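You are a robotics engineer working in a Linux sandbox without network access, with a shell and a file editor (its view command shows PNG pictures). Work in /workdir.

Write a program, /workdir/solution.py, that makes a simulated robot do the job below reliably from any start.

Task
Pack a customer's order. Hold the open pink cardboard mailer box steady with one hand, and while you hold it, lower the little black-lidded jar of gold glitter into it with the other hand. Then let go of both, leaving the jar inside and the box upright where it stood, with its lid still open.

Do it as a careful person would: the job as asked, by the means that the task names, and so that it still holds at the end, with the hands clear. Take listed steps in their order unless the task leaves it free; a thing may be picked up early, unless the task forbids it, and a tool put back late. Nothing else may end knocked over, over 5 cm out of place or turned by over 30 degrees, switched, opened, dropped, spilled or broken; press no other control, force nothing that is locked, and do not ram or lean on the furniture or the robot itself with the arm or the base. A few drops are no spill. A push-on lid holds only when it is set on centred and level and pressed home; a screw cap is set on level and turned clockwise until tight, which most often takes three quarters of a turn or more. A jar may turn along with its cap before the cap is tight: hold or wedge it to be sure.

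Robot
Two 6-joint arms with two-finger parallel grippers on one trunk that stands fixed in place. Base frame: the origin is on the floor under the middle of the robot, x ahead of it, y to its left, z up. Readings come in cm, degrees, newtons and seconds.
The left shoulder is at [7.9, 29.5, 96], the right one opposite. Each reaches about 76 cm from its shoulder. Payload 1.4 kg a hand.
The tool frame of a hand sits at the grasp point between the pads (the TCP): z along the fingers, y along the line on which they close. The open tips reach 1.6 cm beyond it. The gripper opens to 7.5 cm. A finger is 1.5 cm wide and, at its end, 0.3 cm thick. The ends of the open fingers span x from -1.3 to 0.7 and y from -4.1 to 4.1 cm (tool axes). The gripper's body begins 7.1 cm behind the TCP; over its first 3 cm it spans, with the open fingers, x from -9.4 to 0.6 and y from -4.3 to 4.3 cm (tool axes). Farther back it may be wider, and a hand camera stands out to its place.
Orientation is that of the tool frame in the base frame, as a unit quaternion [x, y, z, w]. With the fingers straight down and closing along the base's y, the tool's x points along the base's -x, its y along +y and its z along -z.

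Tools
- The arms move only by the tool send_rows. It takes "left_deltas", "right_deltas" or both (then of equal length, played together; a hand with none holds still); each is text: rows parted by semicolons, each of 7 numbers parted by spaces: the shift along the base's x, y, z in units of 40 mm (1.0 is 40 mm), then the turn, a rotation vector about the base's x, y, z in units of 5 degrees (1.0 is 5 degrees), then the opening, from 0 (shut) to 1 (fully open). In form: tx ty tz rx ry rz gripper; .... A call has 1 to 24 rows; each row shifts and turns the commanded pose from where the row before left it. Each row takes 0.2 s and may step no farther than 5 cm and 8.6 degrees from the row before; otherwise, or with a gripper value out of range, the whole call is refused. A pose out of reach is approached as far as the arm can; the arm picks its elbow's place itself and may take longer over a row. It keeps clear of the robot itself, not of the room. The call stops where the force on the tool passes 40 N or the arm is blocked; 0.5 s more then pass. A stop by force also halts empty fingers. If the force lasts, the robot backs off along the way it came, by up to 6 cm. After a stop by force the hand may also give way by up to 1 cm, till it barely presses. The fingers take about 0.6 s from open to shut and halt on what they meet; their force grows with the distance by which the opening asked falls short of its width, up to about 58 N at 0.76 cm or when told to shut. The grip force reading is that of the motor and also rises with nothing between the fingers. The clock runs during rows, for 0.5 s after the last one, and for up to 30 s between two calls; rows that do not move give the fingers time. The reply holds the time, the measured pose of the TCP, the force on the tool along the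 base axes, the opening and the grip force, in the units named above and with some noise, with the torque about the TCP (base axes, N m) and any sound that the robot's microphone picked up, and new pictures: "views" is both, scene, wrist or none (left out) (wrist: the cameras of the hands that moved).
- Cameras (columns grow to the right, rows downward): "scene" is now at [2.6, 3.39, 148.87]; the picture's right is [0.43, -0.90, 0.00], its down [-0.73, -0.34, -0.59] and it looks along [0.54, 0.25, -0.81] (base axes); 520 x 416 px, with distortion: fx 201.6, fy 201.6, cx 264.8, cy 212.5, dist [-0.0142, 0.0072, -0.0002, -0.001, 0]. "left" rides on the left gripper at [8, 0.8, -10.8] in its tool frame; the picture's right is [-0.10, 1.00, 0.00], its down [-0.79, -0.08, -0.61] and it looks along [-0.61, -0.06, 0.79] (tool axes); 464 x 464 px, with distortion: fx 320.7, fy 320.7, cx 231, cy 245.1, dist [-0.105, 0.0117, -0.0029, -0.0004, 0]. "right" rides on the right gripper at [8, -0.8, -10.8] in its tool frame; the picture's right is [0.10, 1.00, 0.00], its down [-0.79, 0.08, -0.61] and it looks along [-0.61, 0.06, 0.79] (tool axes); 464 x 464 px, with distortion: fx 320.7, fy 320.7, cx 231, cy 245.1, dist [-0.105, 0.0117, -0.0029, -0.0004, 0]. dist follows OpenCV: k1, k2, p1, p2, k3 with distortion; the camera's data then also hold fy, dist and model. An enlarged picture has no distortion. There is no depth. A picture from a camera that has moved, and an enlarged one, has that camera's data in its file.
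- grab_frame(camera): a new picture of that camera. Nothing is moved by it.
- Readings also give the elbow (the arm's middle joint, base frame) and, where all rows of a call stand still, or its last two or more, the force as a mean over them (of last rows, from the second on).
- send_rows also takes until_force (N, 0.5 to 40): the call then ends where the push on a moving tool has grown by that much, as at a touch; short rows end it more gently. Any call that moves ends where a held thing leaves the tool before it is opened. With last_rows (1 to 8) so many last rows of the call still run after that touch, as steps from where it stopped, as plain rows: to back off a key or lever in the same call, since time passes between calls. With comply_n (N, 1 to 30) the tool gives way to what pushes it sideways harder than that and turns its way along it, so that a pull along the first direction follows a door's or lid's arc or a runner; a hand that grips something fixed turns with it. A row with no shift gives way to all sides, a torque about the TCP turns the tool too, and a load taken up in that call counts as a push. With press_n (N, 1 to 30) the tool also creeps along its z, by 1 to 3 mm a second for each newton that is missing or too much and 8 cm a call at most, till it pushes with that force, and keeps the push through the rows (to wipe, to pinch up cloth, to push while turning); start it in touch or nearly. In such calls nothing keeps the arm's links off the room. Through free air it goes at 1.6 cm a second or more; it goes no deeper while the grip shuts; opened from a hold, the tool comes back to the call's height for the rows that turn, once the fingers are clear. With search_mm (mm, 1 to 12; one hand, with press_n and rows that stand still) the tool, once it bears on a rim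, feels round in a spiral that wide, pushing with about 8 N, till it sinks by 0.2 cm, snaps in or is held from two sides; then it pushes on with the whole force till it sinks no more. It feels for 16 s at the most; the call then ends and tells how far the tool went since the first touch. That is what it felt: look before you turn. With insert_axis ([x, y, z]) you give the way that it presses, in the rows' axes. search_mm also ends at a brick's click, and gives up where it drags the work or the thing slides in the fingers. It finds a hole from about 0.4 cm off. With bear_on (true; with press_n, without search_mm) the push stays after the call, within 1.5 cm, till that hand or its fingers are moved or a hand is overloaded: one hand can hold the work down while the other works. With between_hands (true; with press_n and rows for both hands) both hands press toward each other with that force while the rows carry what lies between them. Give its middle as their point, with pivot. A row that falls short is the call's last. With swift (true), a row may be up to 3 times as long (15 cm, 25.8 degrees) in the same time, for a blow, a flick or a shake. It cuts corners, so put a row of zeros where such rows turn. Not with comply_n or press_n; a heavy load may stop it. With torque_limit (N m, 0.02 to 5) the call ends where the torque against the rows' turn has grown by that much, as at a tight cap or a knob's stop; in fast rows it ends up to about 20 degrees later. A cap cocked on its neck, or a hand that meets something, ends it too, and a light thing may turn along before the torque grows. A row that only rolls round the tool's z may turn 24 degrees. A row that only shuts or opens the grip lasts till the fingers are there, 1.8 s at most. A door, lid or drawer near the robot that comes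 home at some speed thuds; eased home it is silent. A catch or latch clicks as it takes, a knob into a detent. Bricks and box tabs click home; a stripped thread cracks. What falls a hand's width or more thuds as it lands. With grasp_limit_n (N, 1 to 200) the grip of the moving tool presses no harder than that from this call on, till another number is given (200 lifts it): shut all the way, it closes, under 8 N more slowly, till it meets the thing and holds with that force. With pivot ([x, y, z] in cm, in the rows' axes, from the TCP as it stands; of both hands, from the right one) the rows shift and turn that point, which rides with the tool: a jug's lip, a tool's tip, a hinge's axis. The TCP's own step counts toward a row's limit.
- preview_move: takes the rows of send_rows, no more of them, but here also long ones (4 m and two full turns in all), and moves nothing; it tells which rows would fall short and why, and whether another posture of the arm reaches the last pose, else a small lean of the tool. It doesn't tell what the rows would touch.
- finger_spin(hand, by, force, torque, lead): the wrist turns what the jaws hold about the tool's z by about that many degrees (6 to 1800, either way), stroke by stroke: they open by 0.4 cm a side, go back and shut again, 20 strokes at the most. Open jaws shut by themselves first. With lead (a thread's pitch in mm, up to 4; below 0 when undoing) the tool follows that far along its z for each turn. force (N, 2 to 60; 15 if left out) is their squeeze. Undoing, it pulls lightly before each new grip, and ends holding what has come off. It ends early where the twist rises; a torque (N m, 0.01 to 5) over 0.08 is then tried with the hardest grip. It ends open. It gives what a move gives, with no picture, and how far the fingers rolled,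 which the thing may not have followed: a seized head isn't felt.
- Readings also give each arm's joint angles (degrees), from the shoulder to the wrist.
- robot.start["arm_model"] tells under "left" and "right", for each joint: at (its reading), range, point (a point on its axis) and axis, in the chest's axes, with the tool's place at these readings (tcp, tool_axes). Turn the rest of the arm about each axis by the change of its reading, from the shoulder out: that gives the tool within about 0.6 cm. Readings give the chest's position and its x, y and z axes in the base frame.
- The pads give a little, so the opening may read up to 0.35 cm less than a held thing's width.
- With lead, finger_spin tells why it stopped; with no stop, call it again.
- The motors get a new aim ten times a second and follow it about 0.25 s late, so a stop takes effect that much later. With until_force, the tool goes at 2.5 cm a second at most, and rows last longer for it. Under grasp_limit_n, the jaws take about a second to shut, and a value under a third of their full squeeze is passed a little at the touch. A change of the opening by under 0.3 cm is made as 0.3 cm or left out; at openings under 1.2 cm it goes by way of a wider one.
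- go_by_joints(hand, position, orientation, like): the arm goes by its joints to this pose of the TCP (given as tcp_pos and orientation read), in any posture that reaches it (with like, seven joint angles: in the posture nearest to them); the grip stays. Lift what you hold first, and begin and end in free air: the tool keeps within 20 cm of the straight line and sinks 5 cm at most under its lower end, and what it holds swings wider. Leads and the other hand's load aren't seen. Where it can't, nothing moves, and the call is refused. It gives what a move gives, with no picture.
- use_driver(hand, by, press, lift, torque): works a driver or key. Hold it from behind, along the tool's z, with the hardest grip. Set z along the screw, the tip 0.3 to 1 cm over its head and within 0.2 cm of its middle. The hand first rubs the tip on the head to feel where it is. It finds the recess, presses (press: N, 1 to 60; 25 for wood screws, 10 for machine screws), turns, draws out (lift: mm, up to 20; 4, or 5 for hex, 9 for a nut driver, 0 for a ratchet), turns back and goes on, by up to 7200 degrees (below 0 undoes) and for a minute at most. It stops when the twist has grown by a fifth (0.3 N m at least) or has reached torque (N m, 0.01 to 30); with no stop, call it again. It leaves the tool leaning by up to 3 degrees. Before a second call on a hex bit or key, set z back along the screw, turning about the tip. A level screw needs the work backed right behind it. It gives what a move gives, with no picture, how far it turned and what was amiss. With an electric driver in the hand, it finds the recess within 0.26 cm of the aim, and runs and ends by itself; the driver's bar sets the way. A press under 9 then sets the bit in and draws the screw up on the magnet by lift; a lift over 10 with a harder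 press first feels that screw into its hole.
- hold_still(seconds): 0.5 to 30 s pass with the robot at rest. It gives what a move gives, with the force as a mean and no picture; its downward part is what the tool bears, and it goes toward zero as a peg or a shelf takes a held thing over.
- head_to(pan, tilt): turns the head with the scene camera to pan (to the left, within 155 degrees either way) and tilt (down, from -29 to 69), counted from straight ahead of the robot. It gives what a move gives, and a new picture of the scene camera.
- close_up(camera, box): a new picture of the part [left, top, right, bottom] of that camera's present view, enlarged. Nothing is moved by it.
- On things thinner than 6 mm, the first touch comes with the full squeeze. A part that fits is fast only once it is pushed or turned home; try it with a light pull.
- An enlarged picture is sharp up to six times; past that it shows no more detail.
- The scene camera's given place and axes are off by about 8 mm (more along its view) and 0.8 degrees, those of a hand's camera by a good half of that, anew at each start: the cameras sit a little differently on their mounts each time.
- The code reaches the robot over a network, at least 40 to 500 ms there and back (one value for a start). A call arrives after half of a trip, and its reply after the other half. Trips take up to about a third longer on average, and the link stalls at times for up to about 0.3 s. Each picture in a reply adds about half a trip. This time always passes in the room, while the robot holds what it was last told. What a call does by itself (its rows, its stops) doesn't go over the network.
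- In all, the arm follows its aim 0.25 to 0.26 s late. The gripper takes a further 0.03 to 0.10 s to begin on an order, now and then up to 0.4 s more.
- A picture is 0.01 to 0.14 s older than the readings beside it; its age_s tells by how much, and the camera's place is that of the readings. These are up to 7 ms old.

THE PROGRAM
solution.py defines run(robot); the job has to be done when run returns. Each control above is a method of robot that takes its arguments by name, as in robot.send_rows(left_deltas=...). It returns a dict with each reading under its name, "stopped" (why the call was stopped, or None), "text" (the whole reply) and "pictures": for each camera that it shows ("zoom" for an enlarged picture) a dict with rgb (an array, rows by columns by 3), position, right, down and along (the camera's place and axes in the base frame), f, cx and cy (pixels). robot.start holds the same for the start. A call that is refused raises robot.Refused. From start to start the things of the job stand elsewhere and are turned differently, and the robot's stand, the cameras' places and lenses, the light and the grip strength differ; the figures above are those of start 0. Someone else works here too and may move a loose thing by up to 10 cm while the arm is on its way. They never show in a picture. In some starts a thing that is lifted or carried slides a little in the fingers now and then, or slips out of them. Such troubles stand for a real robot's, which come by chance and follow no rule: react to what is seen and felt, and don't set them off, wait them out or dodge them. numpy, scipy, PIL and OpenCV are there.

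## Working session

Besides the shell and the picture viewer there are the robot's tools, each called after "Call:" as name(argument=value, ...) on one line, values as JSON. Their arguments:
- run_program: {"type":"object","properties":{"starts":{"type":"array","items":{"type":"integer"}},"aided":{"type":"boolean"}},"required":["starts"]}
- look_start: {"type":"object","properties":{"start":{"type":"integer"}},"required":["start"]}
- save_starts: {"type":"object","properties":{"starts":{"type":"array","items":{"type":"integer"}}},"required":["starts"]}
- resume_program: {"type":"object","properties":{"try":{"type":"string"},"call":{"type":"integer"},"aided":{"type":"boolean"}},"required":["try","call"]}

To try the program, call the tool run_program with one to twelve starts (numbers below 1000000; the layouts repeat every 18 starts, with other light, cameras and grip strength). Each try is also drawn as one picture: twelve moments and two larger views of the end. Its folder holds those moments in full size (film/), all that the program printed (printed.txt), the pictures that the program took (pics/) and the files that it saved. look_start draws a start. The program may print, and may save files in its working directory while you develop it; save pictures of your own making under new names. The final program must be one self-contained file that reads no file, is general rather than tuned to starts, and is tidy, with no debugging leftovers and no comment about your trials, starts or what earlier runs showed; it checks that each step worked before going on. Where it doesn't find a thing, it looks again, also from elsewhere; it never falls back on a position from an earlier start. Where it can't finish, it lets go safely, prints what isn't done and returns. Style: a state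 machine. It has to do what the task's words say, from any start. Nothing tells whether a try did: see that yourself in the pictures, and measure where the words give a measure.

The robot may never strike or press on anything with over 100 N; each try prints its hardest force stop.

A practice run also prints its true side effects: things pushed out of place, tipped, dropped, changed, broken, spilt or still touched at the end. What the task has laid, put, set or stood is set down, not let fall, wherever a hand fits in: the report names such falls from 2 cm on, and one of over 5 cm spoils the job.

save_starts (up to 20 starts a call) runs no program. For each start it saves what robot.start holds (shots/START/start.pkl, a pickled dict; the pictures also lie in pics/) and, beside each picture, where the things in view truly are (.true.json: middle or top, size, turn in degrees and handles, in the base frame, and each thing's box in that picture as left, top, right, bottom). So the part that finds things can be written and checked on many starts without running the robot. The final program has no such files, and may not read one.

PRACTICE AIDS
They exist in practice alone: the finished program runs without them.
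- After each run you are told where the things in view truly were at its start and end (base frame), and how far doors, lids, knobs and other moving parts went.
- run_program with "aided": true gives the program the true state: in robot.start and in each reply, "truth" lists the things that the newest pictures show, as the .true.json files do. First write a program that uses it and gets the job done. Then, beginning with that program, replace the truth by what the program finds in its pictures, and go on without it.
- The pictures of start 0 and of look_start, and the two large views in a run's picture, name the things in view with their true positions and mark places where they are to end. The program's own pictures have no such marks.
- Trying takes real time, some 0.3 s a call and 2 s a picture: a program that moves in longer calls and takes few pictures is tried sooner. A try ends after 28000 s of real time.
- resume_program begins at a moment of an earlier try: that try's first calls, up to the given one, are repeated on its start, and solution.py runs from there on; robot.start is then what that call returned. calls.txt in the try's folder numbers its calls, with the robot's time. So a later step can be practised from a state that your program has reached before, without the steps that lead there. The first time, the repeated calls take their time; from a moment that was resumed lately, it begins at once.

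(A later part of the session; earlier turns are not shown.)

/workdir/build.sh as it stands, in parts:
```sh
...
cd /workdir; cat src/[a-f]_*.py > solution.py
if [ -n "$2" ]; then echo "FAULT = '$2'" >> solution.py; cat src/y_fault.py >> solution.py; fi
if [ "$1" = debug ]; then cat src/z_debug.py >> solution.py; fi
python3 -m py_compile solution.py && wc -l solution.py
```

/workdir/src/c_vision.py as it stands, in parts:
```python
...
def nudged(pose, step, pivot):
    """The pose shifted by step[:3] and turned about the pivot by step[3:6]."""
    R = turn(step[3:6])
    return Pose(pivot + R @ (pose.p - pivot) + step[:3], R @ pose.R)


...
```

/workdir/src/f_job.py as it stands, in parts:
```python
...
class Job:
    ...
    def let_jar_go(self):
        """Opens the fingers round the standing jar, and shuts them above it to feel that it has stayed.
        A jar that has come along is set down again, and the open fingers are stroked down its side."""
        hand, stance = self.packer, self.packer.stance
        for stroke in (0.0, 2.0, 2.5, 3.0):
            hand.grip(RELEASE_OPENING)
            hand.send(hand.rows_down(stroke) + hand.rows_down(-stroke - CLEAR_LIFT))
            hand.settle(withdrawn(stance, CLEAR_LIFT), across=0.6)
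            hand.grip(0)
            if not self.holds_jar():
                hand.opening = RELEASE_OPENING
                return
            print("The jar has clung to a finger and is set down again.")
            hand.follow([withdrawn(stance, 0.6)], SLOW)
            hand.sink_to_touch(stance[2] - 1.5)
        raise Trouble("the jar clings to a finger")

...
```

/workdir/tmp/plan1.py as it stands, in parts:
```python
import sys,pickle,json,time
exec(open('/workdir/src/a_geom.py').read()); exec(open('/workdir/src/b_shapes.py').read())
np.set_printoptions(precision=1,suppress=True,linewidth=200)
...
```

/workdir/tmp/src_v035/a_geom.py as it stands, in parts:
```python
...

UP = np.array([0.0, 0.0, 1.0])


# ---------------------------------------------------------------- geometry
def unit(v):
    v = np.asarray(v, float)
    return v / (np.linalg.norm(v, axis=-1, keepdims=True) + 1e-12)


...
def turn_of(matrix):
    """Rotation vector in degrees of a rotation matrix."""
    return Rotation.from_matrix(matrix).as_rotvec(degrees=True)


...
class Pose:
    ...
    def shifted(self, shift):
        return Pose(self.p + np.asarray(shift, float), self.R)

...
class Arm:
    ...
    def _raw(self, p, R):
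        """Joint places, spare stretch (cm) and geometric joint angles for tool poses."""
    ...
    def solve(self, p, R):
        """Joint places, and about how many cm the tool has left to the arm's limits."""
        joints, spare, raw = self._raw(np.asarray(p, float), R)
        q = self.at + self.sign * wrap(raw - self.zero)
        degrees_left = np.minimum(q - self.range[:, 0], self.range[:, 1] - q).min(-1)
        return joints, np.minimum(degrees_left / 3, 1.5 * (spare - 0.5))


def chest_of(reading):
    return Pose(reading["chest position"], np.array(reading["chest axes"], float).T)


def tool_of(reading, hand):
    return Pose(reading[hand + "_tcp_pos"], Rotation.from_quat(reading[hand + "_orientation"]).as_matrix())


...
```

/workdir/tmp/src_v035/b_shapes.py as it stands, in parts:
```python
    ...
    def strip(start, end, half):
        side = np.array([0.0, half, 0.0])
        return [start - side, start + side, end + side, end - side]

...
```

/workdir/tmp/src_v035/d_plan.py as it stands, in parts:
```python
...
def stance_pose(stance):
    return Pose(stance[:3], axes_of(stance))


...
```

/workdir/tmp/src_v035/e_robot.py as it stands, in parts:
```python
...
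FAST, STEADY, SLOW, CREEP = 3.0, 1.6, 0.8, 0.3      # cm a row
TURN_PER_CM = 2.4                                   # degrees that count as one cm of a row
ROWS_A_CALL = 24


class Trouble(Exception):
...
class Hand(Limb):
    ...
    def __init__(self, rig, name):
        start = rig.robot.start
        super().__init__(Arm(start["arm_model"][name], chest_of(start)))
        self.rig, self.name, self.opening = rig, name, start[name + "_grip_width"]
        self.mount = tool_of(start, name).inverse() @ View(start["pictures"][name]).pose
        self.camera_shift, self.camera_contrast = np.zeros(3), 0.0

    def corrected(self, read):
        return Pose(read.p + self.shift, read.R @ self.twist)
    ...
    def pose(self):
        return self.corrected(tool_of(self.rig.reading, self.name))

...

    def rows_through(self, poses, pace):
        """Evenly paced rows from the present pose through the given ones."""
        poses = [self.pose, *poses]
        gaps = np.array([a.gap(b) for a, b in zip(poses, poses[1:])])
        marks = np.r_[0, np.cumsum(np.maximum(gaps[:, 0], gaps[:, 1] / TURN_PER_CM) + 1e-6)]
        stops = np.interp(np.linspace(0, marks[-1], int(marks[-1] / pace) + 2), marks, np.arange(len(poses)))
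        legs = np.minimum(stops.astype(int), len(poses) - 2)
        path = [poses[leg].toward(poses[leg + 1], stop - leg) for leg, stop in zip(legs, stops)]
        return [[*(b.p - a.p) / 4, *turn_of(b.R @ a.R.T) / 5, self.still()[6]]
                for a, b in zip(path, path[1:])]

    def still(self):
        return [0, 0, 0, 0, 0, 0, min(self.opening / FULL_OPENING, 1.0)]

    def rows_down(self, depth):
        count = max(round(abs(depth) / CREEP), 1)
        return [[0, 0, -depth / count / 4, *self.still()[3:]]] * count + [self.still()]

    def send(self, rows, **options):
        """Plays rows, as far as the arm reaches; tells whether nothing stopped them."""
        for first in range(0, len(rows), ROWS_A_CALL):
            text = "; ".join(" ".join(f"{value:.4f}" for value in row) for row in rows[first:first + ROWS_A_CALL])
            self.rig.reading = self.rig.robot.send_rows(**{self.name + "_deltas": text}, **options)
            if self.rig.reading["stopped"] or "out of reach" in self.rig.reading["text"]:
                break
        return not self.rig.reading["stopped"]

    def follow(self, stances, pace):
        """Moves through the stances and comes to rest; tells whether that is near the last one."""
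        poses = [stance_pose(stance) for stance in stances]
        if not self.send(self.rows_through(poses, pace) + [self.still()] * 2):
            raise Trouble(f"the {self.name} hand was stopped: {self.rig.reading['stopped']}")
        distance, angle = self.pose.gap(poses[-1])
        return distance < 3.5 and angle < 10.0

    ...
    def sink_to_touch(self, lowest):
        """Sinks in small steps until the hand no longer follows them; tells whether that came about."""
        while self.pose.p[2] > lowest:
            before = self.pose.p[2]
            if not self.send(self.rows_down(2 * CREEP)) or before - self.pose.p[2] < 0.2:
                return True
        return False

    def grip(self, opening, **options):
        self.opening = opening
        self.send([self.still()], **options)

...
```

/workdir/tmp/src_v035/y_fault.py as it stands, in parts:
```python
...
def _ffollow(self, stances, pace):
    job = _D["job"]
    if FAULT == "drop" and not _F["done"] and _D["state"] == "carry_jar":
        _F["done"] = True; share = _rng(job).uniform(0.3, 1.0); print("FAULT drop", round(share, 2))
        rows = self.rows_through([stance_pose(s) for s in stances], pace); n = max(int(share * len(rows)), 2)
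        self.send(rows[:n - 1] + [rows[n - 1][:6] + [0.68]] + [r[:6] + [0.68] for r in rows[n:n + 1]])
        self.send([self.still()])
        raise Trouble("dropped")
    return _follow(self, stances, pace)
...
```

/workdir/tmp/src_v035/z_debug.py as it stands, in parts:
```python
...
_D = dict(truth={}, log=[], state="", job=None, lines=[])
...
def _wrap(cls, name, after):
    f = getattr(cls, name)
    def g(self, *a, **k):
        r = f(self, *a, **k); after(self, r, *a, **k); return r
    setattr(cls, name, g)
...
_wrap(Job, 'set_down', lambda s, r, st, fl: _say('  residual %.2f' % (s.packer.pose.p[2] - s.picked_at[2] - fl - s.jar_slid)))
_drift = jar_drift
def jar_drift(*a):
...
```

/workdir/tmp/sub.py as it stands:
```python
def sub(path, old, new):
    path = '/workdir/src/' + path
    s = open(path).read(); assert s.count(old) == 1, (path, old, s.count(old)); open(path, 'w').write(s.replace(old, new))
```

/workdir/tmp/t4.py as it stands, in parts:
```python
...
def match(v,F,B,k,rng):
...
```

Call:
resume_program(try="036_start339", call=39)

```text
start 339: the program ran to its end; ended at 84 s after 0 calls; force stops 1, the hardest at 40 N; side effects: glitter gold is still touched; glitter gold/cap is still touched; mailer is still touched; picture: runs/038_start339/film.png
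truly, at the start (base frame, cm): mailer box middle [47.5, 8.5, 78.0], turned -100.0 degrees; glitter jar middle [49.0, -8.0, 77.6], turned -90.0 degrees; mailer lid middle [48.9, 16.5, 85.9], turned to 115.0 degrees (shut 0.0, open 115.0); lid middle [49.0, -8.0, 79.1], turned -90.0 degrees; kitchen scale tare button middle [62.4, 10.5, 77.9], slid to -0.0 (shut 0.0, open 0.2); kitchen scale middle [71.0, 16.0, 76.9], turned -90.0 degrees; plastic spoon middle [71.3, -21.9, 80.5], turned -137.0 degrees
truly, at the end (base frame, cm): mailer box middle [47.5, 8.5, 78.0], turned -99.0 degrees; glitter jar middle [48.3, 8.6, 79.7], turned -91.0 degrees; lid middle [48.4, 8.8, 81.2], turned -91.0 degrees; mailer lid middle [48.8, 16.5, 85.9], turned to 115.0 degrees (shut 0.0, open 115.0); kitchen scale middle [71.0, 16.0, 76.9], turned -90.0 degrees; vanilla oil bottle middle [74.0, 36.0, 80.6], turned -81.0 degrees; lid middle [74.0, 36.0, 84.9], turned -81.0 degrees; plastic spoon middle [71.3, -21.9, 80.5], turned -137.0 degrees; mixing tub middle [71.0, -25.0, 79.9], turned -76.0 degrees; cherry oil bottle middle [73.0, 44.0, 80.6], turned -89.0 degrees; lid middle [73.0, 44.0, 84.9], turned -89.0 degrees
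truly, parts that move: mailer lid turns from 0 (shut) to 115 (open) degrees: 115 at the start, 115 to 115 on the way, 115 at the end; kitchen scale tare button slides from 0 (shut) to 2 (open) mm: -0 at the start, -0 to -0 on the way, -0 at the end
clock: 83.5
left_tcp_pos: [42.67, 4.03, 78.57]
left_orientation: [0.077, 0.887, -0.039, 0.453]
left_wrist_force: [0.3, 0.0, 0.1]
left_mean force: [-0.88, 0.21, 1.58]
left_torque: [-0.02, 0.01, -0.03]
left_grip_width: 0.28
left_grasp_force: 11.7
left_joint angles: [42.9, 33.1, 0.0, 128.5, -30.8, 116.3, 20.8]
left_elbow: [17.99, 18.78, 118.1]
right_tcp_pos: [48.9, 9.82, 81.27]
right_orientation: [0.687, -0.616, -0.318, -0.219]
right_wrist_force: [1.0, 0.7, -1.5]
right_mean force: [-19.71, -12.86, -2.24]
right_torque: [0.0, 0.07, 0.01]
right_grip_width: 4.05
right_grasp_force: 19.4
right_joint angles: [34.6, 75.1, 0.0, 28.1, 56.7, 48.4, -54.0]
right_elbow: [28.6, -14.4, 102.79]
right joints allow a turn about the tool's z of: [0.0, -60.0]
chest position: [0.02, -0.01, 96.0]
chest axes: [[1.0, 0.0, 0.0], [0.0, 1.0, 0.0], [0.0, 0.0, 1.0]]
head pan, tilt: [-0.1, 55.0]
stops so far: 1, the hardest at 40 N
stopped in row 4 (right hand): the force on the tool passed its limit at 40 N (the readings are from after the stop); the commanded pose is now the measured one
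['stopped', 'text', 'clock', 'left_tcp_pos', 'left_orientation', 'left_wrist_force', 'left_mean force', 'left_torque', 'left_grip_width', 'left_grasp_force', 'left_joint angles', 'left_elbow', 'right_tcp_pos', 'right_orientation', 'right_wrist_force', 'right_mean force', 'right_torque', 'right_grip_width', 'right_grasp_force', 'right_joint angles', 'right_elbow', "right joints allow a turn about the tool's z of", 'chest position', 'chest axes', 'head pan, tilt', 'stops so far', 'stopped in row 4 (right hand)', 'pictures', 'arm_model']
```

Call:
resume_program(try="036_start339", call=48)

```text
start 339: the program ran to its end; ended at 97 s after 0 calls; force stops 4, the hardest at 40 N; side effects: mailer is still touched; picture: runs/039_start339/film.png
truly, at the start (base frame, cm): mailer box middle [47.5, 8.5, 78.0], turned -100.0 degrees; glitter jar middle [49.0, -8.0, 77.6], turned -90.0 degrees; mailer lid middle [48.9, 16.5, 85.9], turned to 115.0 degrees (shut 0.0, open 115.0); lid middle [49.0, -8.0, 79.1], turned -90.0 degrees; kitchen scale tare button middle [62.4, 10.5, 77.9], slid to -0.0 (shut 0.0, open 0.2); kitchen scale middle [71.0, 16.0, 76.9], turned -90.0 degrees; plastic spoon middle [71.3, -21.9, 80.5], turned -137.0 degrees
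truly, at the end (base frame, cm): mailer box middle [47.4, 8.4, 78.0], turned -99.0 degrees; glitter jar middle [46.9, 7.8, 78.0], turned -82.0 degrees; lid middle [46.9, 7.8, 79.6], turned -82.0 degrees; mailer lid middle [48.7, 16.3, 85.9], turned to 115.0 degrees (shut 0.0, open 115.0); kitchen scale middle [71.0, 16.0, 76.9], turned -90.0 degrees; plastic spoon middle [71.3, -21.9, 80.5], turned -137.0 degrees; vanilla oil bottle middle [74.0, 36.0, 80.6], turned -81.0 degrees; lid middle [74.0, 36.0, 84.9], turned -81.0 degrees; mixing tub middle [71.0, -25.0, 79.9], turned -76.0 degrees; cherry oil bottle middle [73.0, 44.0, 80.6], turned -89.0 degrees; lid middle [73.0, 44.0, 84.9], turned -89.0 degrees
truly, parts that move: mailer lid turns from 0 (shut) to 115 (open) degrees: 115 at the start, 115 to 115 on the way, 115 at the end; kitchen scale tare button slides from 0 (shut) to 2 (open) mm: -0 at the start, -0 to -0 on the way, -0 at the end
clock: 96.9
left_tcp_pos: [42.53, 3.91, 78.57]
left_orientation: [0.077, 0.887, -0.038, 0.453]
left_wrist_force: [-0.2, 0.2, 0.6]
left_mean force: [-1.79, 0.27, 4.63]
left_torque: [0.0, 0.09, -0.04]
left_grip_width: 0.28
left_grasp_force: 11.7
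left_joint angles: [43.2, 33.1, 0.0, 128.5, -30.7, 116.5, 21.0]
left_elbow: [17.99, 18.78, 118.1]
right_tcp_pos: [48.03, 8.83, 83.35]
right_orientation: [0.681, -0.625, -0.325, -0.201]
right_wrist_force: [9.4, 5.7, -0.6]
right_mean force: [-43.11, -26.66, -9.23]
right_torque: [0.0, 0.09, 0.0]
right_grip_width: 5.34
right_grasp_force: 0.1
right_joint angles: [34.2, 72.6, 0.0, 28.0, 61.8, 48.0, -54.0]
right_elbow: [28.5, -14.7, 103.89]
right joints allow a turn about the tool's z of: [0.0, -60.0]
chest position: [0.02, -0.01, 96.0]
chest axes: [[1.0, 0.0, 0.0], [0.0, 1.0, 0.0], [0.0, 0.0, 1.0]]
head pan, tilt: [-0.1, 55.0]
stops so far: 4, the hardest at 40 N
stopped in row 5 (right hand): the force on the tool passed its limit at 40 N (the readings are from after the stop) (hand on the other arm); the commanded pose is now the measured one
['stopped', 'text', 'clock', 'left_tcp_pos', 'left_orientation', 'left_wrist_force', 'left_mean force', 'left_torque', 'left_grip_width', 'left_grasp_force', 'left_joint angles', 'left_elbow', 'right_tcp_pos', 'right_orientation', 'right_wrist_force', 'right_mean force', 'right_torque', 'right_grip_width', 'right_grasp_force', 'right_joint angles', 'right_elbow', "right joints allow a turn about the tool's z of", 'chest position', 'chest axes', 'head pan, tilt', 'stops so far', 'stopped in row 5 (right hand)', 'pictures', 'arm_model']
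```

```bash
cd /workdir && grep -h "     !" runs/0[23]*/trace.txt | sed 's/[0-9.]\+/N/g' | cut -c1-200 | sort | uniq -c | sort -rn | head -20; grep -h -B1 -A4 "out of reach" runs/03[0-6]*/trace.txt | cut -c1-190 | head -70
```

```text
      5      ! right hand out of reach, approached as far as the arm can: row N (row N: the arm would meet the other arm; short by N cm and N degrees)
      2      ! right hand out of reach, approached as far as the arm can: row N (row N: the arm can't take that pose from this posture; short by N cm and N degrees)
  #43 79.1s r n=6 d=[-0.1  -0.07 -2.92] r=[-0.   0.3  0.2]  -> [49.83 14.65 85.21] w=4.03 g=18 F=[1. 1. 2.] 
     ! right hand out of reach, approached as far as the arm can: row 1 (row 1: the arm would meet the other arm; short by 0.5 cm and 0.0 degrees)
  fit r True ov 0.95 ed 34 db 0.15 d [ 0.04 -0.05 -0.02] [0.  0.2 0.1] bias [ 0.46 -1.51 -0.44] [ 1.2  2.6 -4.9] cam [0.04 0.07 0.13] 0.84 at [-0.06  3.38  8.46]
  #45 80.3s r n=9 d=[-0.18 -0.06 -5.18] r=[-0.1  0.1  0.1]  -> [49.82 14.65 85.19] w=4.03 g=18 F=[1. 0. 3.] 
     ! right hand out of reach, approached as far as the arm can: row 1 (row 1: the arm would meet the other arm; short by 0.8 cm and 0.0 degrees)
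  #46 81.2s r n=3 d=[ 0.   0.  -0.6] r=[0. 0. 0.]  -> [49.82 14.65 85.18] w=4.03 g=18 F=[0. 1. 1.] 
     ! right hand out of reach, approached as far as the arm can: row 1 (row 1: the arm would meet the other arm; short by 0.3 cm and 0.0 degrees)
  drift [0.07 0.04] truth box [48.1, 16.4, 78.1] -140.0/0 jar [50.7, 14.3, 83.8]/2
  TROUBLE the jar did not come to stand
RECOVER 81s truth box [48.1, 16.4, 78.1] -140.0/0 jar [50.7, 14.3, 83.8]/2
  #49 84.2s r n=3 d=[ 0.   0.  -0.5] r=[0. 0. 0.]  -> [49.78 14.66 85.17] w=4.03 g=18 F=[ 0. -0.  1.] 
     ! right hand out of reach, approached as far as the arm can: row 1 (row 1: the arm would meet the other arm; short by 0.5 cm and 0.0 degrees)
  route gap 1.5 to [53.71 -4.01 84.22 50.14 35.26 -0.15]
  #50 90.1s r n=24 d=[  3.43 -17.11  -0.49] r=[-0.  -0.2  0.2]  -> [52.86 -2.94 82.54] w=3.99 g=17 F=[ 0. -0. -3.] 
  #51 92.0s r n=6 d=[ 0.35  0.49 -2.86] r=[ 1.  -1.8  0.9]  -> [53.7  -2.12 81.57] w=3.99 g=18 F=[-2.  0.  1.] 
  #52 93.3s r n=3 d=[ 0.   0.  -0.6] r=[0. 0. 0.]  -> [53.67 -2.11 81.02] w=3.99 g=17 F=[-0.  0.  1.] 
--
  #41 86.3s r n=5 d=[0.   0.   3.84] r=[0. 0. 0.]  -> [48.2   9.34 81.92] w=4.05 g=19 F=[11.  7. -0.] stopped in row 3 (right hand): the force on the tool passed its limit at 40 N (the readi
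     ! right hand out of reach, approached as far as the arm can: row 3 (row 3: the arm can't take that pose from this posture; short by 0.7 cm and 0.0 degrees)
  #42 87.6s r n=3 d=[ 0.   0.  -0.6] r=[0. 0. 0.]  -> [48.11  9.29 81.21] w=4.05 g=19 F=[ 9.  5. -1.] 
  #43 88.8s r n=3 d=[ 0.   0.  -0.6] r=[0. 0. 0.]  -> [47.99  9.19 80.33] w=4.05 g=19 F=[ 7.  5. -2.] 
  #44 90.1s r n=3 d=[ 0.   0.  -0.6] r=[0. 0. 0.]  -> [48.09  9.29 80.1 ] w=4.05 g=20 F=[10.  5. -2.] 
  #45 91.3s r n=3 d=[ 0.   0.  -0.6] r=[0. 0. 0.]  -> [48.01  9.29 80.03] w=4.05 g=20 F=[9. 4. 1.] 
```

```bash
cd /workdir && python3 - <<'E'
import sys; sys.path.insert(0,'tmp')
from sub import sub
sub('a_geom.py','''        return joints, np.minimum(degrees_left / 3, 1.5 * (spare - 0.5))
''','''        return joints, np.minimum(degrees_left / 3, 1.5 * (spare - 0.5))

    def eased(self, pose):
        """The pose, drawn toward the shoulder as far as it takes to keep the elbow bent: a nearly
        straight arm reads its own friction as a large force."""
        (shoulder, _, pitch_joint, _), spare, _ = self._raw(pose.p, pose.R)
        return pose.shifted(max(LEAST_SPARE - spare, 0.0) * unit(shoulder - pitch_joint))
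''')
sub('a_geom.py','''UP = np.array([0.0, 0.0, 1.0])
''','''UP = np.array([0.0, 0.0, 1.0])
LEAST_SPARE = 1.0                       # cm by which an arm stays short of its full stretch
''')
sub('e_robot.py','''        self.camera_shift, self.camera_contrast = np.zeros(3), 0.0
''','''        self.camera_shift, self.camera_contrast = np.zeros(3), 0.0
        self.command = tool_of(start, name)
''')
sub('e_robot.py','''    def rows_through(self, poses, pace):
        """Evenly paced rows from the present pose through the given ones."""''','''    def steps_through(self, poses, pace):
        """Evenly paced steps (shift and turn) from the present pose through the given ones."""''')
sub('e_robot.py','''        return [[*(b.p - a.p) / 4, *turn_of(b.R @ a.R.T) / 5, self.still()[6]]
                for a, b in zip(path, path[1:])]

    def still(self):
        return [0, 0, 0, 0, 0, 0, min(self.opening / FULL_OPENING, 1.0)]

    def rows_down(self, depth):
        count = max(round(abs(depth) / CREEP), 1)
        return [[0, 0, -depth / count / 4, *self.still()[3:]]] * count + [self.still()]

    def send(self, rows, **options):
        """Plays rows, as far as the arm reaches; tells whether nothing stopped them."""
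        for first in range(0, len(rows), ROWS_A_CALL):
            text = "; ".join(" ".join(f"{value:.4f}" for value in row) for row in rows[first:first + ROWS_A_CALL])
            self.rig.reading = self.rig.robot.send_rows(**{self.name + "_deltas": text}, **options)
            if self.rig.reading["stopped"] or "out of reach" in self.rig.reading["text"]:
                break
        return not self.rig.reading["stopped"]
''','''        return [step_between(a, b) for a, b in zip(path, path[1:])]

    def send(self, steps, **options):
        """Plays steps, as far as the arm reaches; tells whether nothing stopped them."""
        wish, path = self.command, [self.command]
        for step in steps:
            wish = nudged(wish, step, wish.p)
            path.append(self.arm.eased(wish))
        for first in range(0, len(steps), ROWS_A_CALL):
            part = path[first:first + ROWS_A_CALL + 1]
            rows = [[*step_between(a, b) / ROW_UNITS, min(self.opening / FULL_OPENING, 1.0)] for a, b in zip(part, part[1:])]
            text = "; ".join(" ".join(f"{value:.4f}" for value in row) for row in rows)
            self.rig.reading = self.rig.robot.send_rows(**{self.name + "_deltas": text}, **options)
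            self.command = part[-1]
            if self.rig.reading["stopped"] or "out of reach" in self.rig.reading["text"]:
                self.command = tool_of(self.rig.reading, self.name)
                break
        return not self.rig.reading["stopped"]
''')
sub('e_robot.py','''ROWS_A_CALL = 24

''','''ROWS_A_CALL, ROW_UNITS = 24, np.array([4, 4, 4, 5, 5, 5])
STILL = np.zeros(6)


def step_between(a, b):
    return np.r_[b.p - a.p, turn_of(b.R @ a.R.T)]


def steps_down(depth):
    count = max(round(abs(depth) / CREEP), 1)
    return [np.r_[0, 0, -depth / count, 0, 0, 0]] * count + [STILL]

''')
sub('e_robot.py','self.send(self.rows_through(poses, pace) + [self.still()] * 2)','self.send(self.steps_through(poses, pace) + [STILL] * 2)')
sub('e_robot.py','self.send(self.rows_down(2 * CREEP))','self.send(steps_down(2 * CREEP))')
sub('e_robot.py','self.send([self.still()], **options)','self.send([STILL], **options)')
sub('f_job.py','hand.send(hand.rows_down(stroke) + hand.rows_down(-stroke - CLEAR_LIFT))','hand.send(steps_down(stroke) + steps_down(-stroke - CLEAR_LIFT))')
sub('z_debug.py','''_drift = jar_drift''','''def _send_after(self, r, steps, **k):
    T = tool_of(self.rig.reading, self.name); a = self.arm._raw(self.command.p, self.command.R)[1]; b = self.arm._raw(T.p, T.R)[1]
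    _D["lines"].append("      cmd-meas %s %s spare cmd %.2f meas %.2f elbow %.0f" % (self.command.p - T.p, turn_of(self.command.R @ T.R.T).round(1), a, b, self.rig.reading[self.name + "_joint angles"][3]))
_wrap(Hand, "send", _send_after)
_drift = jar_drift''')
sub('y_fault.py','''        rows = self.rows_through([stance_pose(s) for s in stances], pace); n = max(int(share * len(rows)), 2)
        self.send(rows[:n - 1] + [rows[n - 1][:6] + [0.68]] + [r[:6] + [0.68] for r in rows[n:n + 1]])
        self.send([self.still()])''','''        rows = self.steps_through([stance_pose(s) for s in stances], pace); n = max(int(share * len(rows)), 2)
        self.send(rows[:n - 1]); self.opening = 5.1; self.send(rows[n - 1:n + 1]); self.opening = 0
        self.send([STILL])''')
E
grep -n "still\|rows_" src/[a-f]*.py; ./build.sh debug
```

```text
src/e_robot.py:32:        self.reading = self.robot.hold_still(seconds=1.0)
src/f_job.py:160:        """Lowers the jar to the box's floor, with the box still held."""
src/f_job.py:332:        """Notes how far the jar has slid down in the fingers; tells whether they still have it squarely."""
src/f_job.py:416:        """Sets down whatever is still in hand, opens both hands and draws them back."""
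1480 solution.py
```

Call:
run_program(starts=[339,330,353,332])

```text
start 339: the program ran to its end; ended at 115 s after 58 calls; force stops 0; side effects: none; picture: runs/040_start339/film.png
truly, at the start (base frame, cm): mailer box middle [47.5, 8.5, 78.0], turned -100.0 degrees; glitter jar middle [49.0, -8.0, 77.6], turned -90.0 degrees; mailer lid middle [48.9, 16.5, 85.9], turned to 115.0 degrees (shut 0.0, open 115.0); lid middle [49.0, -8.0, 79.1], turned -90.0 degrees; kitchen scale tare button middle [62.4, 10.5, 77.9], slid to -0.0 (shut 0.0, open 0.2); kitchen scale middle [71.0, 16.0, 76.9], turned -90.0 degrees; plastic spoon middle [71.3, -21.9, 80.5], turned -137.0 degrees
truly, at the end (base frame, cm): mailer box middle [47.5, 8.7, 78.0], turned -99.0 degrees; glitter jar middle [51.3, 10.7, 78.0], turned -114.0 degrees; mailer lid middle [48.8, 16.6, 85.9], turned to 115.0 degrees (shut 0.0, open 115.0)
truly, parts that move: mailer lid turns from 0 (shut) to 115 (open) degrees: 115 at the start, 115 to 115 on the way, 115 at the end; kitchen scale tare button slides from 0 (shut) to 2 (open) mm: -0 at the start, -0 to -0 on the way, -0 at the end; blue pouch zip turns from 0 (shut) to 70 (open) degrees: -0 at the start, -0 to -0 on the way, -0 at the end
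Done: the jar is in the box, which stands open where it stood.

start 330: the program ran to its end; ended at 114 s after 60 calls; force stops 0; side effects: none; picture: runs/040_start330/film.png
truly, at the start (base frame, cm): mailer box middle [53.5, 20.2, 78.0], turned 156.0 degrees; glitter jar middle [54.0, -8.0, 77.6], turned -90.0 degrees; mailer lid middle [60.9, 16.9, 85.9], turned to 115.0 degrees (shut 0.0, open 115.0); lid middle [54.0, -8.0, 79.1], turned -90.0 degrees; kitchen scale tare button middle [67.4, 10.5, 77.9], slid to -0.0 (shut 0.0, open 0.2)
truly, at the end (base frame, cm): mailer box middle [53.6, 20.3, 78.0], turned 156.0 degrees; glitter jar middle [52.5, 17.7, 78.0], turned -90.0 degrees; lid middle [52.5, 17.7, 79.5], turned -90.0 degrees
truly, parts that move: mailer lid turns from 0 (shut) to 115 (open) degrees: 115 at the start, 114.8 to 115 on the way, 115 at the end; kitchen scale tare button slides from 0 (shut) to 2 (open) mm: -0 at the start, -0 to -0 on the way, -0 at the end; blue pouch zip turns from 0 (shut) to 70 (open) degrees: -0 at the start, -0 to -0 on the way, -0 at the end
Done: the jar is in the box, which stands open where it stood.

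start 353: the program ran to its end; ended at 119 s after 58 calls; force stops 0; side effects: none; picture: runs/040_start353/film.png
truly, at the start (base frame, cm): mailer box middle [48.1, 16.4, 78.0], turned -140.0 degrees; glitter jar middle [54.0, -3.0, 77.6], turned -90.0 degrees; mailer lid middle [54.3, 21.6, 85.9], turned to 115.0 degrees (shut 0.0, open 115.0); lid middle [54.0, -3.0, 79.1], turned -90.0 degrees
truly, at the end (base frame, cm): mailer box middle [47.8, 16.2, 78.0], turned -140.0 degrees; glitter jar middle [50.5, 15.4, 78.0], turned -91.0 degrees; mailer lid middle [54.0, 21.4, 85.9], turned to 115.0 degrees (shut 0.0, open 115.0); lid middle [50.5, 15.4, 79.5], turned -91.0 degrees
truly, parts that move: mailer lid turns from 0 (shut) to 115 (open) degrees: 115 at the start, 114.8 to 115 on the way, 115 at the end; kitchen scale tare button slides from 0 (shut) to 2 (open) mm: -0 at the start, -0 to -0 on the way, -0 at the end; blue pouch zip turns from 0 (shut) to 70 (open) degrees: -0 at the start, -0 to -0 on the way, -0 at the end
Done: the jar is in the box, which stands open where it stood.

start 332: the program ran to its end; ended at 107 s after 59 calls; force stops 0; side effects: none; picture: runs/040_start332/film.png
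truly, at the start (base frame, cm): mailer box middle [46.1, 9.7, 78.0], turned 26.0 degrees; glitter jar middle [54.0, -8.0, 77.6], turned -90.0 degrees; mailer lid middle [38.8, 6.2, 85.9], turned to 115.0 degrees (shut 0.0, open 115.0); lid middle [54.0, -8.0, 79.1], turned -90.0 degrees; kitchen scale tare button middle [67.4, 10.5, 77.9], slid to -0.0 (shut 0.0, open 0.2)
truly, at the end (base frame, cm): mailer box middle [46.0, 9.9, 78.0], turned 26.0 degrees; glitter jar middle [47.4, 6.9, 78.0], turned -69.0 degrees; mailer lid middle [38.8, 6.3, 85.9], turned to 115.0 degrees (shut 0.0, open 115.0)
truly, parts that move: mailer lid turns from 0 (shut) to 115 (open) degrees: 115 at the start, 115 to 115 on the way, 115 at the end; kitchen scale tare button slides from 0 (shut) to 2 (open) mm: -0 at the start, -0 to -0 on the way, -0 at the end; blue pouch zip turns from 0 (shut) to 70 (open) degrees: -0 at the start, -0 to -0 on the way, -0 at the end
Done: the jar is in the box, which stands open where it stood.
```

```bash
cd /workdir && cat > tmp/cm.py <<'E'
import sys,glob,re
for pre in sys.argv[1:]:
  for f in sorted(glob.glob(f'/workdir/runs/{pre}*/trace.txt')):
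    L=open(f).read().split('\n'); R=[]; st=''; last=''
    for l in L:
        m=re.match(r'([A-Z_]+) ',l)
        if m: st=m[1]
        if l.startswith('  #'): last=l
        m=re.search(r'cmd-meas \[(.*?)\] \[(.*?)\] spare cmd (\S+) meas (\S+) elbow (\S+)',l)
        if m:
            F=[float(v) for v in re.search(r'F=\[(.*?)\]',last)[1].split()]
            R.append((float(m[4]),float(m[3]),st,last.split()[2],m[1],m[2],sum(v*v for v in F)**.5))
    lo=min(R); plans=[l.split()[1] for l in L if l.startswith('  plan')]
    print(f.split('/')[-2],'lay',int(f.split('start')[-1].split('/')[0])%18,'min spare meas %.2f cmd %.2f %s %s'%lo[:4],'clipped',sum(r[1]<1.005 for r in R),'maxF %.0f'%max(r[6] for r in R),'plans',plans,[l.strip()[:70] for l in L if 'TROUBLE' in l or '  !' in l])
E
python3 tmp/cm.py 040; grep -A40 "^LIFT_JAR" runs/040_start353/trace.txt | sed 's/truth box.*//' | grep -v "fit " | cut -c1-130
```

```text
040_start330 lay 6 min spare meas 1.02 cmd 1.00 RELEASE_JAR r clipped 2 maxF 10 plans ['0.42', '0.22'] []
040_start332 lay 8 min spare meas 1.23 cmd 1.29 LOWER_JAR r clipped 0 maxF 9 plans ['0.49', '0.26'] []
040_start339 lay 15 min spare meas 1.81 cmd 1.52 LOWER_JAR r clipped 0 maxF 12 plans ['0.94', '0.85'] []
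040_start353 lay 11 min spare meas 1.15 cmd 1.00 LOWER_JAR r clipped 2 maxF 16 plans ['0.77', '0.31'] []
LIFT_JAR 66s 
  #33 68.9s r n=6 d=[0.  0.  5.6] r=[0. 0. 0.]  -> [52.64 -3.5  82.42] w=4.03 g=19 F=[ 0.  0. -3.] 
      cmd-meas [0.43 0.4  1.3 ] [ 0.2 -1.1  0.2] spare cmd 7.41 meas 7.82 elbow 78
  drift [0. 0.] 
CARRY_JAR 69s 
  route gap 1.5 to [50.07 14.28 84.08 70.   40.    0.  ]
  #35 74.9s r n=22 d=[-2.67 18.39  1.72] r=[ 0.2 -2.   0.1]  -> [50.55 14.94 85.68] w=4.03 g=19 F=[-12. -10.  -1.] 
      cmd-meas [-0.16  0.34 -0.24] [0.  0.2 0.7] spare cmd 1.00 meas 1.16 elbow 38
  drift [0. 0.] 
LOWER_JAR 75s 
  #39 78.3s r n=4 d=[-0.94  0.38 -0.58] r=[-0.3  1.6  0.4]  -> [49.61 15.33 85.  ] w=4.03 g=19 F=[3. 1. 1.] 
      cmd-meas [-0.15  0.34 -0.14] [0.3 0.5 0.3] spare cmd 1.00 meas 1.15 elbow 38
  #40 80.4s r n=6 d=[ 0.06  0.04 -2.64] r=[ 0.2  0.3 -0.4]  -> [49.73 15.55 83.08] w=4.03 g=19 F=[1. 1. 2.] 
      cmd-meas [-0.22  0.16 -0.85] [-0.2  0.7  0.3] spare cmd 1.42 meas 1.52 elbow 42
  #42 83.0s r n=6 d=[-0.09 -0.15 -3.03] r=[-0.5  0.2 -0.3]  -> [49.34 15.23 79.46] w=4.03 g=19 F=[-6. -6.  0.] 
      cmd-meas [ 0.09  0.33 -0.26] [ 0.3 -0.3  0.1] spare cmd 1.76 meas 1.85 elbow 45
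  #43 84.5s r n=3 d=[ 0.   0.  -0.6] r=[0. 0. 0.]  -> [49.57 15.45 79.42] w=4.03 g=19 F=[0. 1. 2.] 
      cmd-meas [-0.14  0.11 -0.82] [-0.2  0.4  0.1] spare cmd 1.81 meas 1.88 elbow 45
  residual -0.03
RELEASE_JAR 84s 
  #44 85.8s r n=1 d=[0. 0. 0.] r=[0. 0. 0.]  -> [49.55 15.44 79.08] w=5.33 g=0 F=[1. 2. 1.] 
      cmd-meas [-0.12  0.12 -0.48] [-0.3  0.5  0.2] spare cmd 1.81 meas 1.98 elbow 46
  #45 89.7s r n=15 d=[0.  0.  3.7] r=[0. 0. 0.]  -> [49.23 15.08 80.81] w=5.33 g=0 F=[-0. -1. -2.] 
      cmd-meas [0.2  0.48 1.49] [ 0.8 -0.7  0.1] spare cmd 1.39 meas 1.64 elbow 43
  #46 91.6s r n=5 d=[0.34 0.37 2.31] r=[ 1.  -1.1  0.1]  -> [49.71 15.54 83.7 ] w=5.33 g=0 F=[-2. -2. -2.] 
      cmd-meas [0.06 0.39 0.91] [ 0.5 -0.6  0.2] spare cmd 1.10 meas 1.26 elbow 39
  #47 93.0s r n=3 d=[-0.14 -0.09 -0.58] r=[-0.3  0.1  0. ]  -> [49.56 15.48 83.14] w=5.33 g=0 F=[ 4.  4. -0.] 
      cmd-meas [0.07 0.36 0.89] [ 0.3 -0.5  0.1] spare cmd 1.25 meas 1.45 elbow 41
  #48 96.5s r n=1 d=[0. 0. 0.] r=[0. 0. 0.]  -> [49.65 15.62 83.74] w=0.00 g=27 F=[ 2.  1. -1.] 
      cmd-meas [-0.02  0.22  0.29] [-0.  -0.2  0.2] spare cmd 1.25 meas 1.39 elbow 40
  #49 98.2s r n=4 d=[0.   0.   1.09] r=[0. 0. 0.]  -> [49.5  15.51 84.16] w=5.33 g=0 F=[-2. -1. -2.] 
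      cmd-meas [0.13 0.33 0.96] [ 0.3 -0.6  0.1] spare cmd 1.04 meas 1.30 elbow 40
  route gap 1.6 to [48.11  8.99 93.96 70.21 40.54  0.16]
  #50 101.2s r n=8 d=[-1.81 -5.4  10.42] r=[ 0.2 -0.6 -0.2]  -> [47.74 10.15 95.92] w=5.33 g=0 F=[-8. -8. -2.] 
      cmd-meas [ 0.08  0.28 -0.38] [-0.4  0.4  0.1] spare cmd 2.60 meas 2.92 elbow 53
RELEASE_BOX 101s 
  #51 102.6s l n=1 d=[0. 0. 0.] r=[0. 0. 0.]  -> [40.5  16.47 80.04] w=5.62 g=0 F=[ 2.  0. -2.] 
      cmd-meas [0.08 0.1  0.32] [-0.  -0.4  0.1] spare cmd 31.56 meas 31.53 elbow 148
```

Call:
run_program(starts=[362,375,371,363,370,366,367,374,393,380,389,411])

```text
start 362: the program ran to its end; ended at 116 s after 59 calls; force stops 0; side effects: none; picture: runs/041_start362/film.png
truly, at the start (base frame, cm): mailer box middle [42.2, 13.4, 78.0], turned -113.0 degrees; glitter jar middle [49.0, -8.0, 77.6], turned -90.0 degrees; mailer lid middle [45.3, 20.8, 85.9], turned to 115.0 degrees (shut 0.0, open 115.0); lid middle [49.0, -8.0, 79.1], turned -90.0 degrees; lid middle [74.0, 36.0, 84.9], turned -81.0 degrees; kitchen scale middle [71.0, 16.0, 76.9], turned -90.0 degrees; lid middle [73.0, 44.0, 84.9], turned -89.0 degrees
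truly, at the end (base frame, cm): mailer box middle [42.3, 13.5, 78.0], turned -113.0 degrees; glitter jar middle [45.0, 14.2, 78.0], turned -92.0 degrees; mailer lid middle [45.4, 21.0, 85.9], turned to 114.9 degrees (shut 0.0, open 115.0); lid middle [45.0, 14.2, 79.5], turned -92.0 degrees
truly, parts that move: mailer lid turns from 0 (shut) to 115 (open) degrees: 115 at the start, 114.9 to 115 on the way, 114.9 at the end; kitchen scale tare button slides from 0 (shut) to 2 (open) mm: -0 at the start, -0 to -0 on the way, -0 at the end; blue pouch zip turns from 0 (shut) to 70 (open) degrees: -0 at the start, -0 to -0 on the way, -0 at the end
Done: the jar is in the box, which stands open where it stood.

start 375: the program ran to its end; ended at 112 s after 56 calls; force stops 0; side effects: none; picture: runs/041_start375/film.png
truly, at the start (base frame, cm): mailer box middle [47.5, 8.5, 78.0], turned -100.0 degrees; glitter jar middle [49.0, -8.0, 77.6], turned -90.0 degrees; mailer lid middle [48.9, 16.5, 85.9], turned to 115.0 degrees (shut 0.0, open 115.0); lid middle [49.0, -8.0, 79.1], turned -90.0 degrees; kitchen scale tare button middle [62.4, 10.5, 77.9], slid to -0.0 (shut 0.0, open 0.2); plastic spoon middle [71.3, -21.9, 80.5], turned -137.0 degrees
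truly, at the end (base frame, cm): mailer box middle [47.6, 8.5, 78.0], turned -100.0 degrees; glitter jar middle [51.5, 10.6, 78.0], turned -122.0 degrees; mailer lid middle [49.0, 16.4, 85.9], turned to 115.0 degrees (shut 0.0, open 115.0)
truly, parts that move: mailer lid turns from 0 (shut) to 115 (open) degrees: 115 at the start, 114.9 to 115 on the way, 115 at the end; kitchen scale tare button slides from 0 (shut) to 2 (open) mm: -0 at the start, -0 to -0 on the way, -0 at the end; blue pouch zip turns from 0 (shut) to 70 (open) degrees: -0 at the start, -0 to -0 on the way, -0 at the end
Done: the jar is in the box, which stands open where it stood.

start 371: the program ran to its end; ended at 139 s after 70 calls; force stops 0; side effects: none; picture: runs/041_start371/film.png
truly, at the start (base frame, cm): mailer box middle [48.1, 16.4, 78.0], turned -140.0 degrees; glitter jar middle [54.0, -3.0, 77.6], turned -90.0 degrees; mailer lid middle [54.3, 21.6, 85.9], turned to 115.0 degrees (shut 0.0, open 115.0); lid middle [54.0, -3.0, 79.1], turned -90.0 degrees
truly, at the end (base frame, cm): mailer box middle [48.1, 16.6, 78.0], turned -140.0 degrees; glitter jar middle [51.3, 16.7, 78.0], turned -101.0 degrees; mailer lid middle [54.3, 21.8, 85.9], turned to 114.9 degrees (shut 0.0, open 115.0); lid middle [51.3, 16.7, 79.5], turned -101.0 degrees
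truly, parts that move: mailer lid turns from 0 (shut) to 115 (open) degrees: 115 at the start, 114.8 to 115 on the way, 114.9 at the end; kitchen scale tare button slides from 0 (shut) to 2 (open) mm: -0 at the start, -0 to -0 on the way, -0 at the end; blue pouch zip turns from 0 (shut) to 70 (open) degrees: -0 at the start, -0 to -0 on the way, -0 at the end
The jar has clung to a finger and is set down again.
Done: the jar is in the box, which stands open where it stood.

start 363: the program ran to its end; ended at 122 s after 60 calls; force stops 0; side effects: none; picture: runs/041_start363/film.png
truly, at the start (base frame, cm): mailer box middle [50.6, 14.1, 78.0], turned -56.0 degrees; glitter jar middle [59.0, -13.0, 77.6], turned -90.0 degrees; mailer lid middle [46.0, 20.8, 85.9], turned to 115.0 degrees (shut 0.0, open 115.0); lid middle [59.0, -13.0, 79.1], turned -90.0 degrees
truly, at the end (base frame, cm): mailer box middle [51.0, 14.5, 78.0], turned -57.0 degrees; glitter jar middle [48.5, 12.8, 78.0], turned -92.0 degrees; mailer lid middle [46.5, 21.2, 85.9], turned to 115.0 degrees (shut 0.0, open 115.0); lid middle [48.5, 12.8, 79.5], turned -92.0 degrees
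truly, parts that move: mailer lid turns from 0 (shut) to 115 (open) degrees: 115 at the start, 114.8 to 115 on the way, 115 at the end; kitchen scale tare button slides from 0 (shut) to 2 (open) mm: -0 at the start, -0 to -0 on the way, -0 at the end; blue pouch zip turns from 0 (shut) to 70 (open) degrees: -0 at the start, -0 to -0 on the way, -0 at the end
Done: the jar is in the box, which stands open where it stood.

start 370: the program ran to its end; ended at 105 s after 56 calls; force stops 0; side effects: none; picture: runs/041_start370/film.png
truly, at the start (base frame, cm): mailer box middle [46.4, 9.8, 78.0], turned -68.0 degrees; glitter jar middle [54.0, -8.0, 77.6], turned -90.0 degrees; mailer lid middle [43.4, 17.3, 85.9], turned to 115.0 degrees (shut 0.0, open 115.0); lid middle [54.0, -8.0, 79.1], turned -90.0 degrees
truly, at the end (base frame, cm): mailer box middle [46.5, 9.7, 78.0], turned -68.0 degrees; glitter jar middle [43.5, 8.9, 78.0], turned -89.0 degrees; mailer lid middle [43.4, 17.2, 85.9], turned to 115.0 degrees (shut 0.0, open 115.0); lid middle [43.5, 8.9, 79.5], turned -89.0 degrees
truly, parts that move: mailer lid turns from 0 (shut) to 115 (open) degrees: 115 at the start, 114.8 to 115 on the way, 115 at the end; kitchen scale tare button slides from 0 (shut) to 2 (open) mm: -0 at the start, -0 to -0 on the way, -0 at the end; blue pouch zip turns from 0 (shut) to 70 (open) degrees: -0 at the start, -0 to -0 on the way, -0 at the end
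Done: the jar is in the box, which stands open where it stood.

start 366: the program ran to its end; ended at 125 s after 57 calls; force stops 0; side effects: none; picture: runs/041_start366/film.png
truly, at the start (base frame, cm): mailer box middle [53.5, 20.2, 78.0], turned 156.0 degrees; glitter jar middle [54.0, -8.0, 77.6], turned -90.0 degrees; mailer lid middle [60.9, 16.9, 85.9], turned to 115.0 degrees (shut 0.0, open 115.0); lid middle [54.0, -8.0, 79.1], turned -90.0 degrees
truly, at the end (base frame, cm): mailer box middle [53.5, 20.0, 78.0], turned 156.0 degrees; glitter jar middle [51.9, 17.3, 78.0], turned -93.0 degrees; lid middle [51.9, 17.3, 79.5], turned -93.0 degrees
truly, parts that move: mailer lid turns from 0 (shut) to 115 (open) degrees: 115 at the start, 114.9 to 115 on the way, 115 at the end; kitchen scale tare button slides from 0 (shut) to 2 (open) mm: -0 at the start, -0 to -0 on the way, -0 at the end; blue pouch zip turns from 0 (shut) to 70 (open) degrees: -0 at the start, -0 to -0 on the way, -0 at the end
Done: the jar is in the box, which stands open where it stood.

start 367: the program ran to its end; ended at 100 s after 58 calls; force stops 0; side effects: none; picture: runs/041_start367/film.png
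truly, at the start (base frame, cm): mailer box middle [56.5, 11.5, 78.0], turned -10.0 degrees; glitter jar middle [59.0, -8.0, 77.6], turned -90.0 degrees; mailer lid middle [48.5, 12.9, 85.9], turned to 115.0 degrees (shut 0.0, open 115.0); lid middle [59.0, -8.0, 79.1], turned -90.0 degrees
truly, at the end (base frame, cm): mailer box middle [56.7, 11.1, 78.0], turned -7.0 degrees; glitter jar middle [57.4, 8.2, 78.0], turned -92.0 degrees; mailer lid middle [48.7, 12.1, 85.9], turned to 115.0 degrees (shut 0.0, open 115.0)
truly, parts that move: mailer lid turns from 0 (shut) to 115 (open) degrees: 115 at the start, 115 to 115 on the way, 115 at the end; kitchen scale tare button slides from 0 (shut) to 2 (open) mm: -0 at the start, -0 to -0 on the way, -0 at the end; blue pouch zip turns from 0 (shut) to 70 (open) degrees: -0 at the start, -0 to -0 on the way, -0 at the end
Done: the jar is in the box, which stands open where it stood.

start 374: the program ran to its end; ended at 99 s after 58 calls; force stops 0; side effects: none; picture: runs/041_start374/film.png
truly, at the start (base frame, cm): mailer box middle [55.1, 12.1, 78.0], turned -174.0 degrees; glitter jar middle [54.0, -3.0, 77.6], turned -90.0 degrees; lid middle [54.0, -3.0, 79.1], turned -90.0 degrees; mailer lid middle [63.1, 12.9, 85.9], turned to 115.0 degrees (shut 0.0, open 115.0)
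truly, at the end (base frame, cm): mailer box middle [55.1, 12.4, 78.0], turned -174.0 degrees; glitter jar middle [55.7, 10.1, 78.0], turned -91.0 degrees
truly, parts that move: mailer lid turns from 0 (shut) to 115 (open) degrees: 115 at the start, 115 to 115 on the way, 115 at the end; blue pouch zip turns from 0 (shut) to 70 (open) degrees: -0 at the start, -0 to -0 on the way, -0 at the end; kitchen scale tare button slides from 0 (shut) to 2 (open) mm: -0 at the start, -0 to -0 on the way, -0 at the end
Done: the jar is in the box, which stands open where it stood.

start 393: the program ran to its end; ended at 116 s after 61 calls; force stops 0; side effects: none; picture: runs/041_start393/film.png
truly, at the start (base frame, cm): mailer box middle [47.5, 8.5, 78.0], turned -100.0 degrees; glitter jar middle [49.0, -8.0, 77.6], turned -90.0 degrees; mailer lid middle [48.9, 16.5, 85.9], turned to 115.0 degrees (shut 0.0, open 115.0); lid middle [49.0, -8.0, 79.1], turned -90.0 degrees; kitchen scale tare button middle [62.4, 10.5, 77.9], slid to -0.0 (shut 0.0, open 0.2)
truly, at the end (base frame, cm): mailer box middle [47.2, 8.6, 78.0], turned -97.0 degrees; glitter jar middle [50.8, 11.0, 78.0], turned -92.0 degrees; mailer lid middle [48.2, 16.6, 85.9], turned to 115.0 degrees (shut 0.0, open 115.0)
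truly, parts that move: mailer lid turns from 0 (shut) to 115 (open) degrees: 115 at the start, 115 to 115 on the way, 115 at the end; kitchen scale tare button slides from 0 (shut) to 2 (open) mm: -0 at the start, -0 to -0 on the way, -0 at the end; blue pouch zip turns from 0 (shut) to 70 (open) degrees: -0 at the start, -0 to -0 on the way, -0 at the end
Done: the jar is in the box, which stands open where it stood.

start 380: the program ran to its end; ended at 116 s after 60 calls; force stops 0; side effects: none; picture: runs/041_start380/film.png
truly, at the start (base frame, cm): mailer box middle [42.2, 13.4, 78.0], turned -113.0 degrees; glitter jar middle [49.0, -8.0, 77.6], turned -90.0 degrees; mailer lid middle [45.3, 20.8, 85.9], turned to 115.0 degrees (shut 0.0, open 115.0); lid middle [49.0, -8.0, 79.1], turned -90.0 degrees; kitchen scale tare button middle [62.4, 10.5, 77.9], slid to -0.0 (shut 0.0, open 0.2)
truly, at the end (base frame, cm): mailer box middle [42.3, 13.5, 78.0], turned -113.0 degrees; glitter jar middle [45.2, 13.7, 78.0], turned -91.0 degrees; mailer lid middle [45.5, 20.9, 85.9], turned to 115.0 degrees (shut 0.0, open 115.0); lid middle [45.2, 13.7, 79.5], turned -91.0 degrees
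truly, parts that move: mailer lid turns from 0 (shut) to 115 (open) degrees: 115 at the start, 115 to 115 on the way, 115 at the end; kitchen scale tare button slides from 0 (shut) to 2 (open) mm: -0 at the start, -0 to -0 on the way, -0 at the end; blue pouch zip turns from 0 (shut) to 70 (open) degrees: -0 at the start, -0 to -0 on the way, -0 at the end
Done: the jar is in the box, which stands open where it stood.

start 389: the program ran to its end; ended at 110 s after 60 calls; force stops 0; side effects: none; picture: runs/041_start389/film.png
truly, at the start (base frame, cm): mailer box middle [48.1, 16.4, 78.0], turned -140.0 degrees; glitter jar middle [54.0, -3.0, 77.6], turned -90.0 degrees; mailer lid middle [54.3, 21.6, 85.9], turned to 115.0 degrees (shut 0.0, open 115.0); lid middle [54.0, -3.0, 79.1], turned -90.0 degrees; kitchen scale tare button middle [67.4, 15.5, 77.9], slid to -0.0 (shut 0.0, open 0.2)
truly, at the end (base frame, cm): mailer box middle [48.1, 16.3, 78.0], turned -140.0 degrees; glitter jar middle [51.1, 15.9, 78.0], turned -90.0 degrees; mailer lid middle [54.3, 21.5, 85.9], turned to 114.7 degrees (shut 0.0, open 115.0); lid middle [51.1, 15.9, 79.5], turned -90.0 degrees
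truly, parts that move: mailer lid turns from 0 (shut) to 115 (open) degrees: 115 at the start, 114.7 to 115 on the way, 114.7 at the end; kitchen scale tare button slides from 0 (shut) to 2 (open) mm: -0 at the start, -0 to -0 on the way, -0 at the end; blue pouch zip turns from 0 (shut) to 70 (open) degrees: -0 at the start, -0 to -0 on the way, -0 at the end
Done: the jar is in the box, which stands open where it stood.

start 411: the program ran to its end; ended at 130 s after 59 calls; force stops 0; side effects: none; picture: runs/041_start411/film.png
truly, at the start (base frame, cm): mailer box middle [47.5, 8.5, 78.0], turned -100.0 degrees; glitter jar middle [49.0, -8.0, 77.6], turned -90.0 degrees; mailer lid middle [48.9, 16.5, 85.9], turned to 115.0 degrees (shut 0.0, open 115.0); lid middle [49.0, -8.0, 79.1], turned -90.0 degrees; kitchen scale tare button middle [62.4, 10.5, 77.9], slid to -0.0 (shut 0.0, open 0.2)
truly, at the end (base frame, cm): mailer box middle [47.5, 8.6, 78.0], turned -100.0 degrees; glitter jar middle [51.4, 9.7, 78.0], turned -123.0 degrees; mailer lid middle [48.9, 16.5, 85.9], turned to 114.5 degrees (shut 0.0, open 115.0)
truly, parts that move: mailer lid turns from 0 (shut) to 115 (open) degrees: 115 at the start, 114.5 to 115 on the way, 114.5 at the end; kitchen scale tare button slides from 0 (shut) to 2 (open) mm: -0 at the start, -0 to -0 on the way, -0 at the end; blue pouch zip turns from 0 (shut) to 70 (open) degrees: -0 at the start, -0 to -0 on the way, -0 at the end
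Done: the jar is in the box, which stands open where it stood.
```

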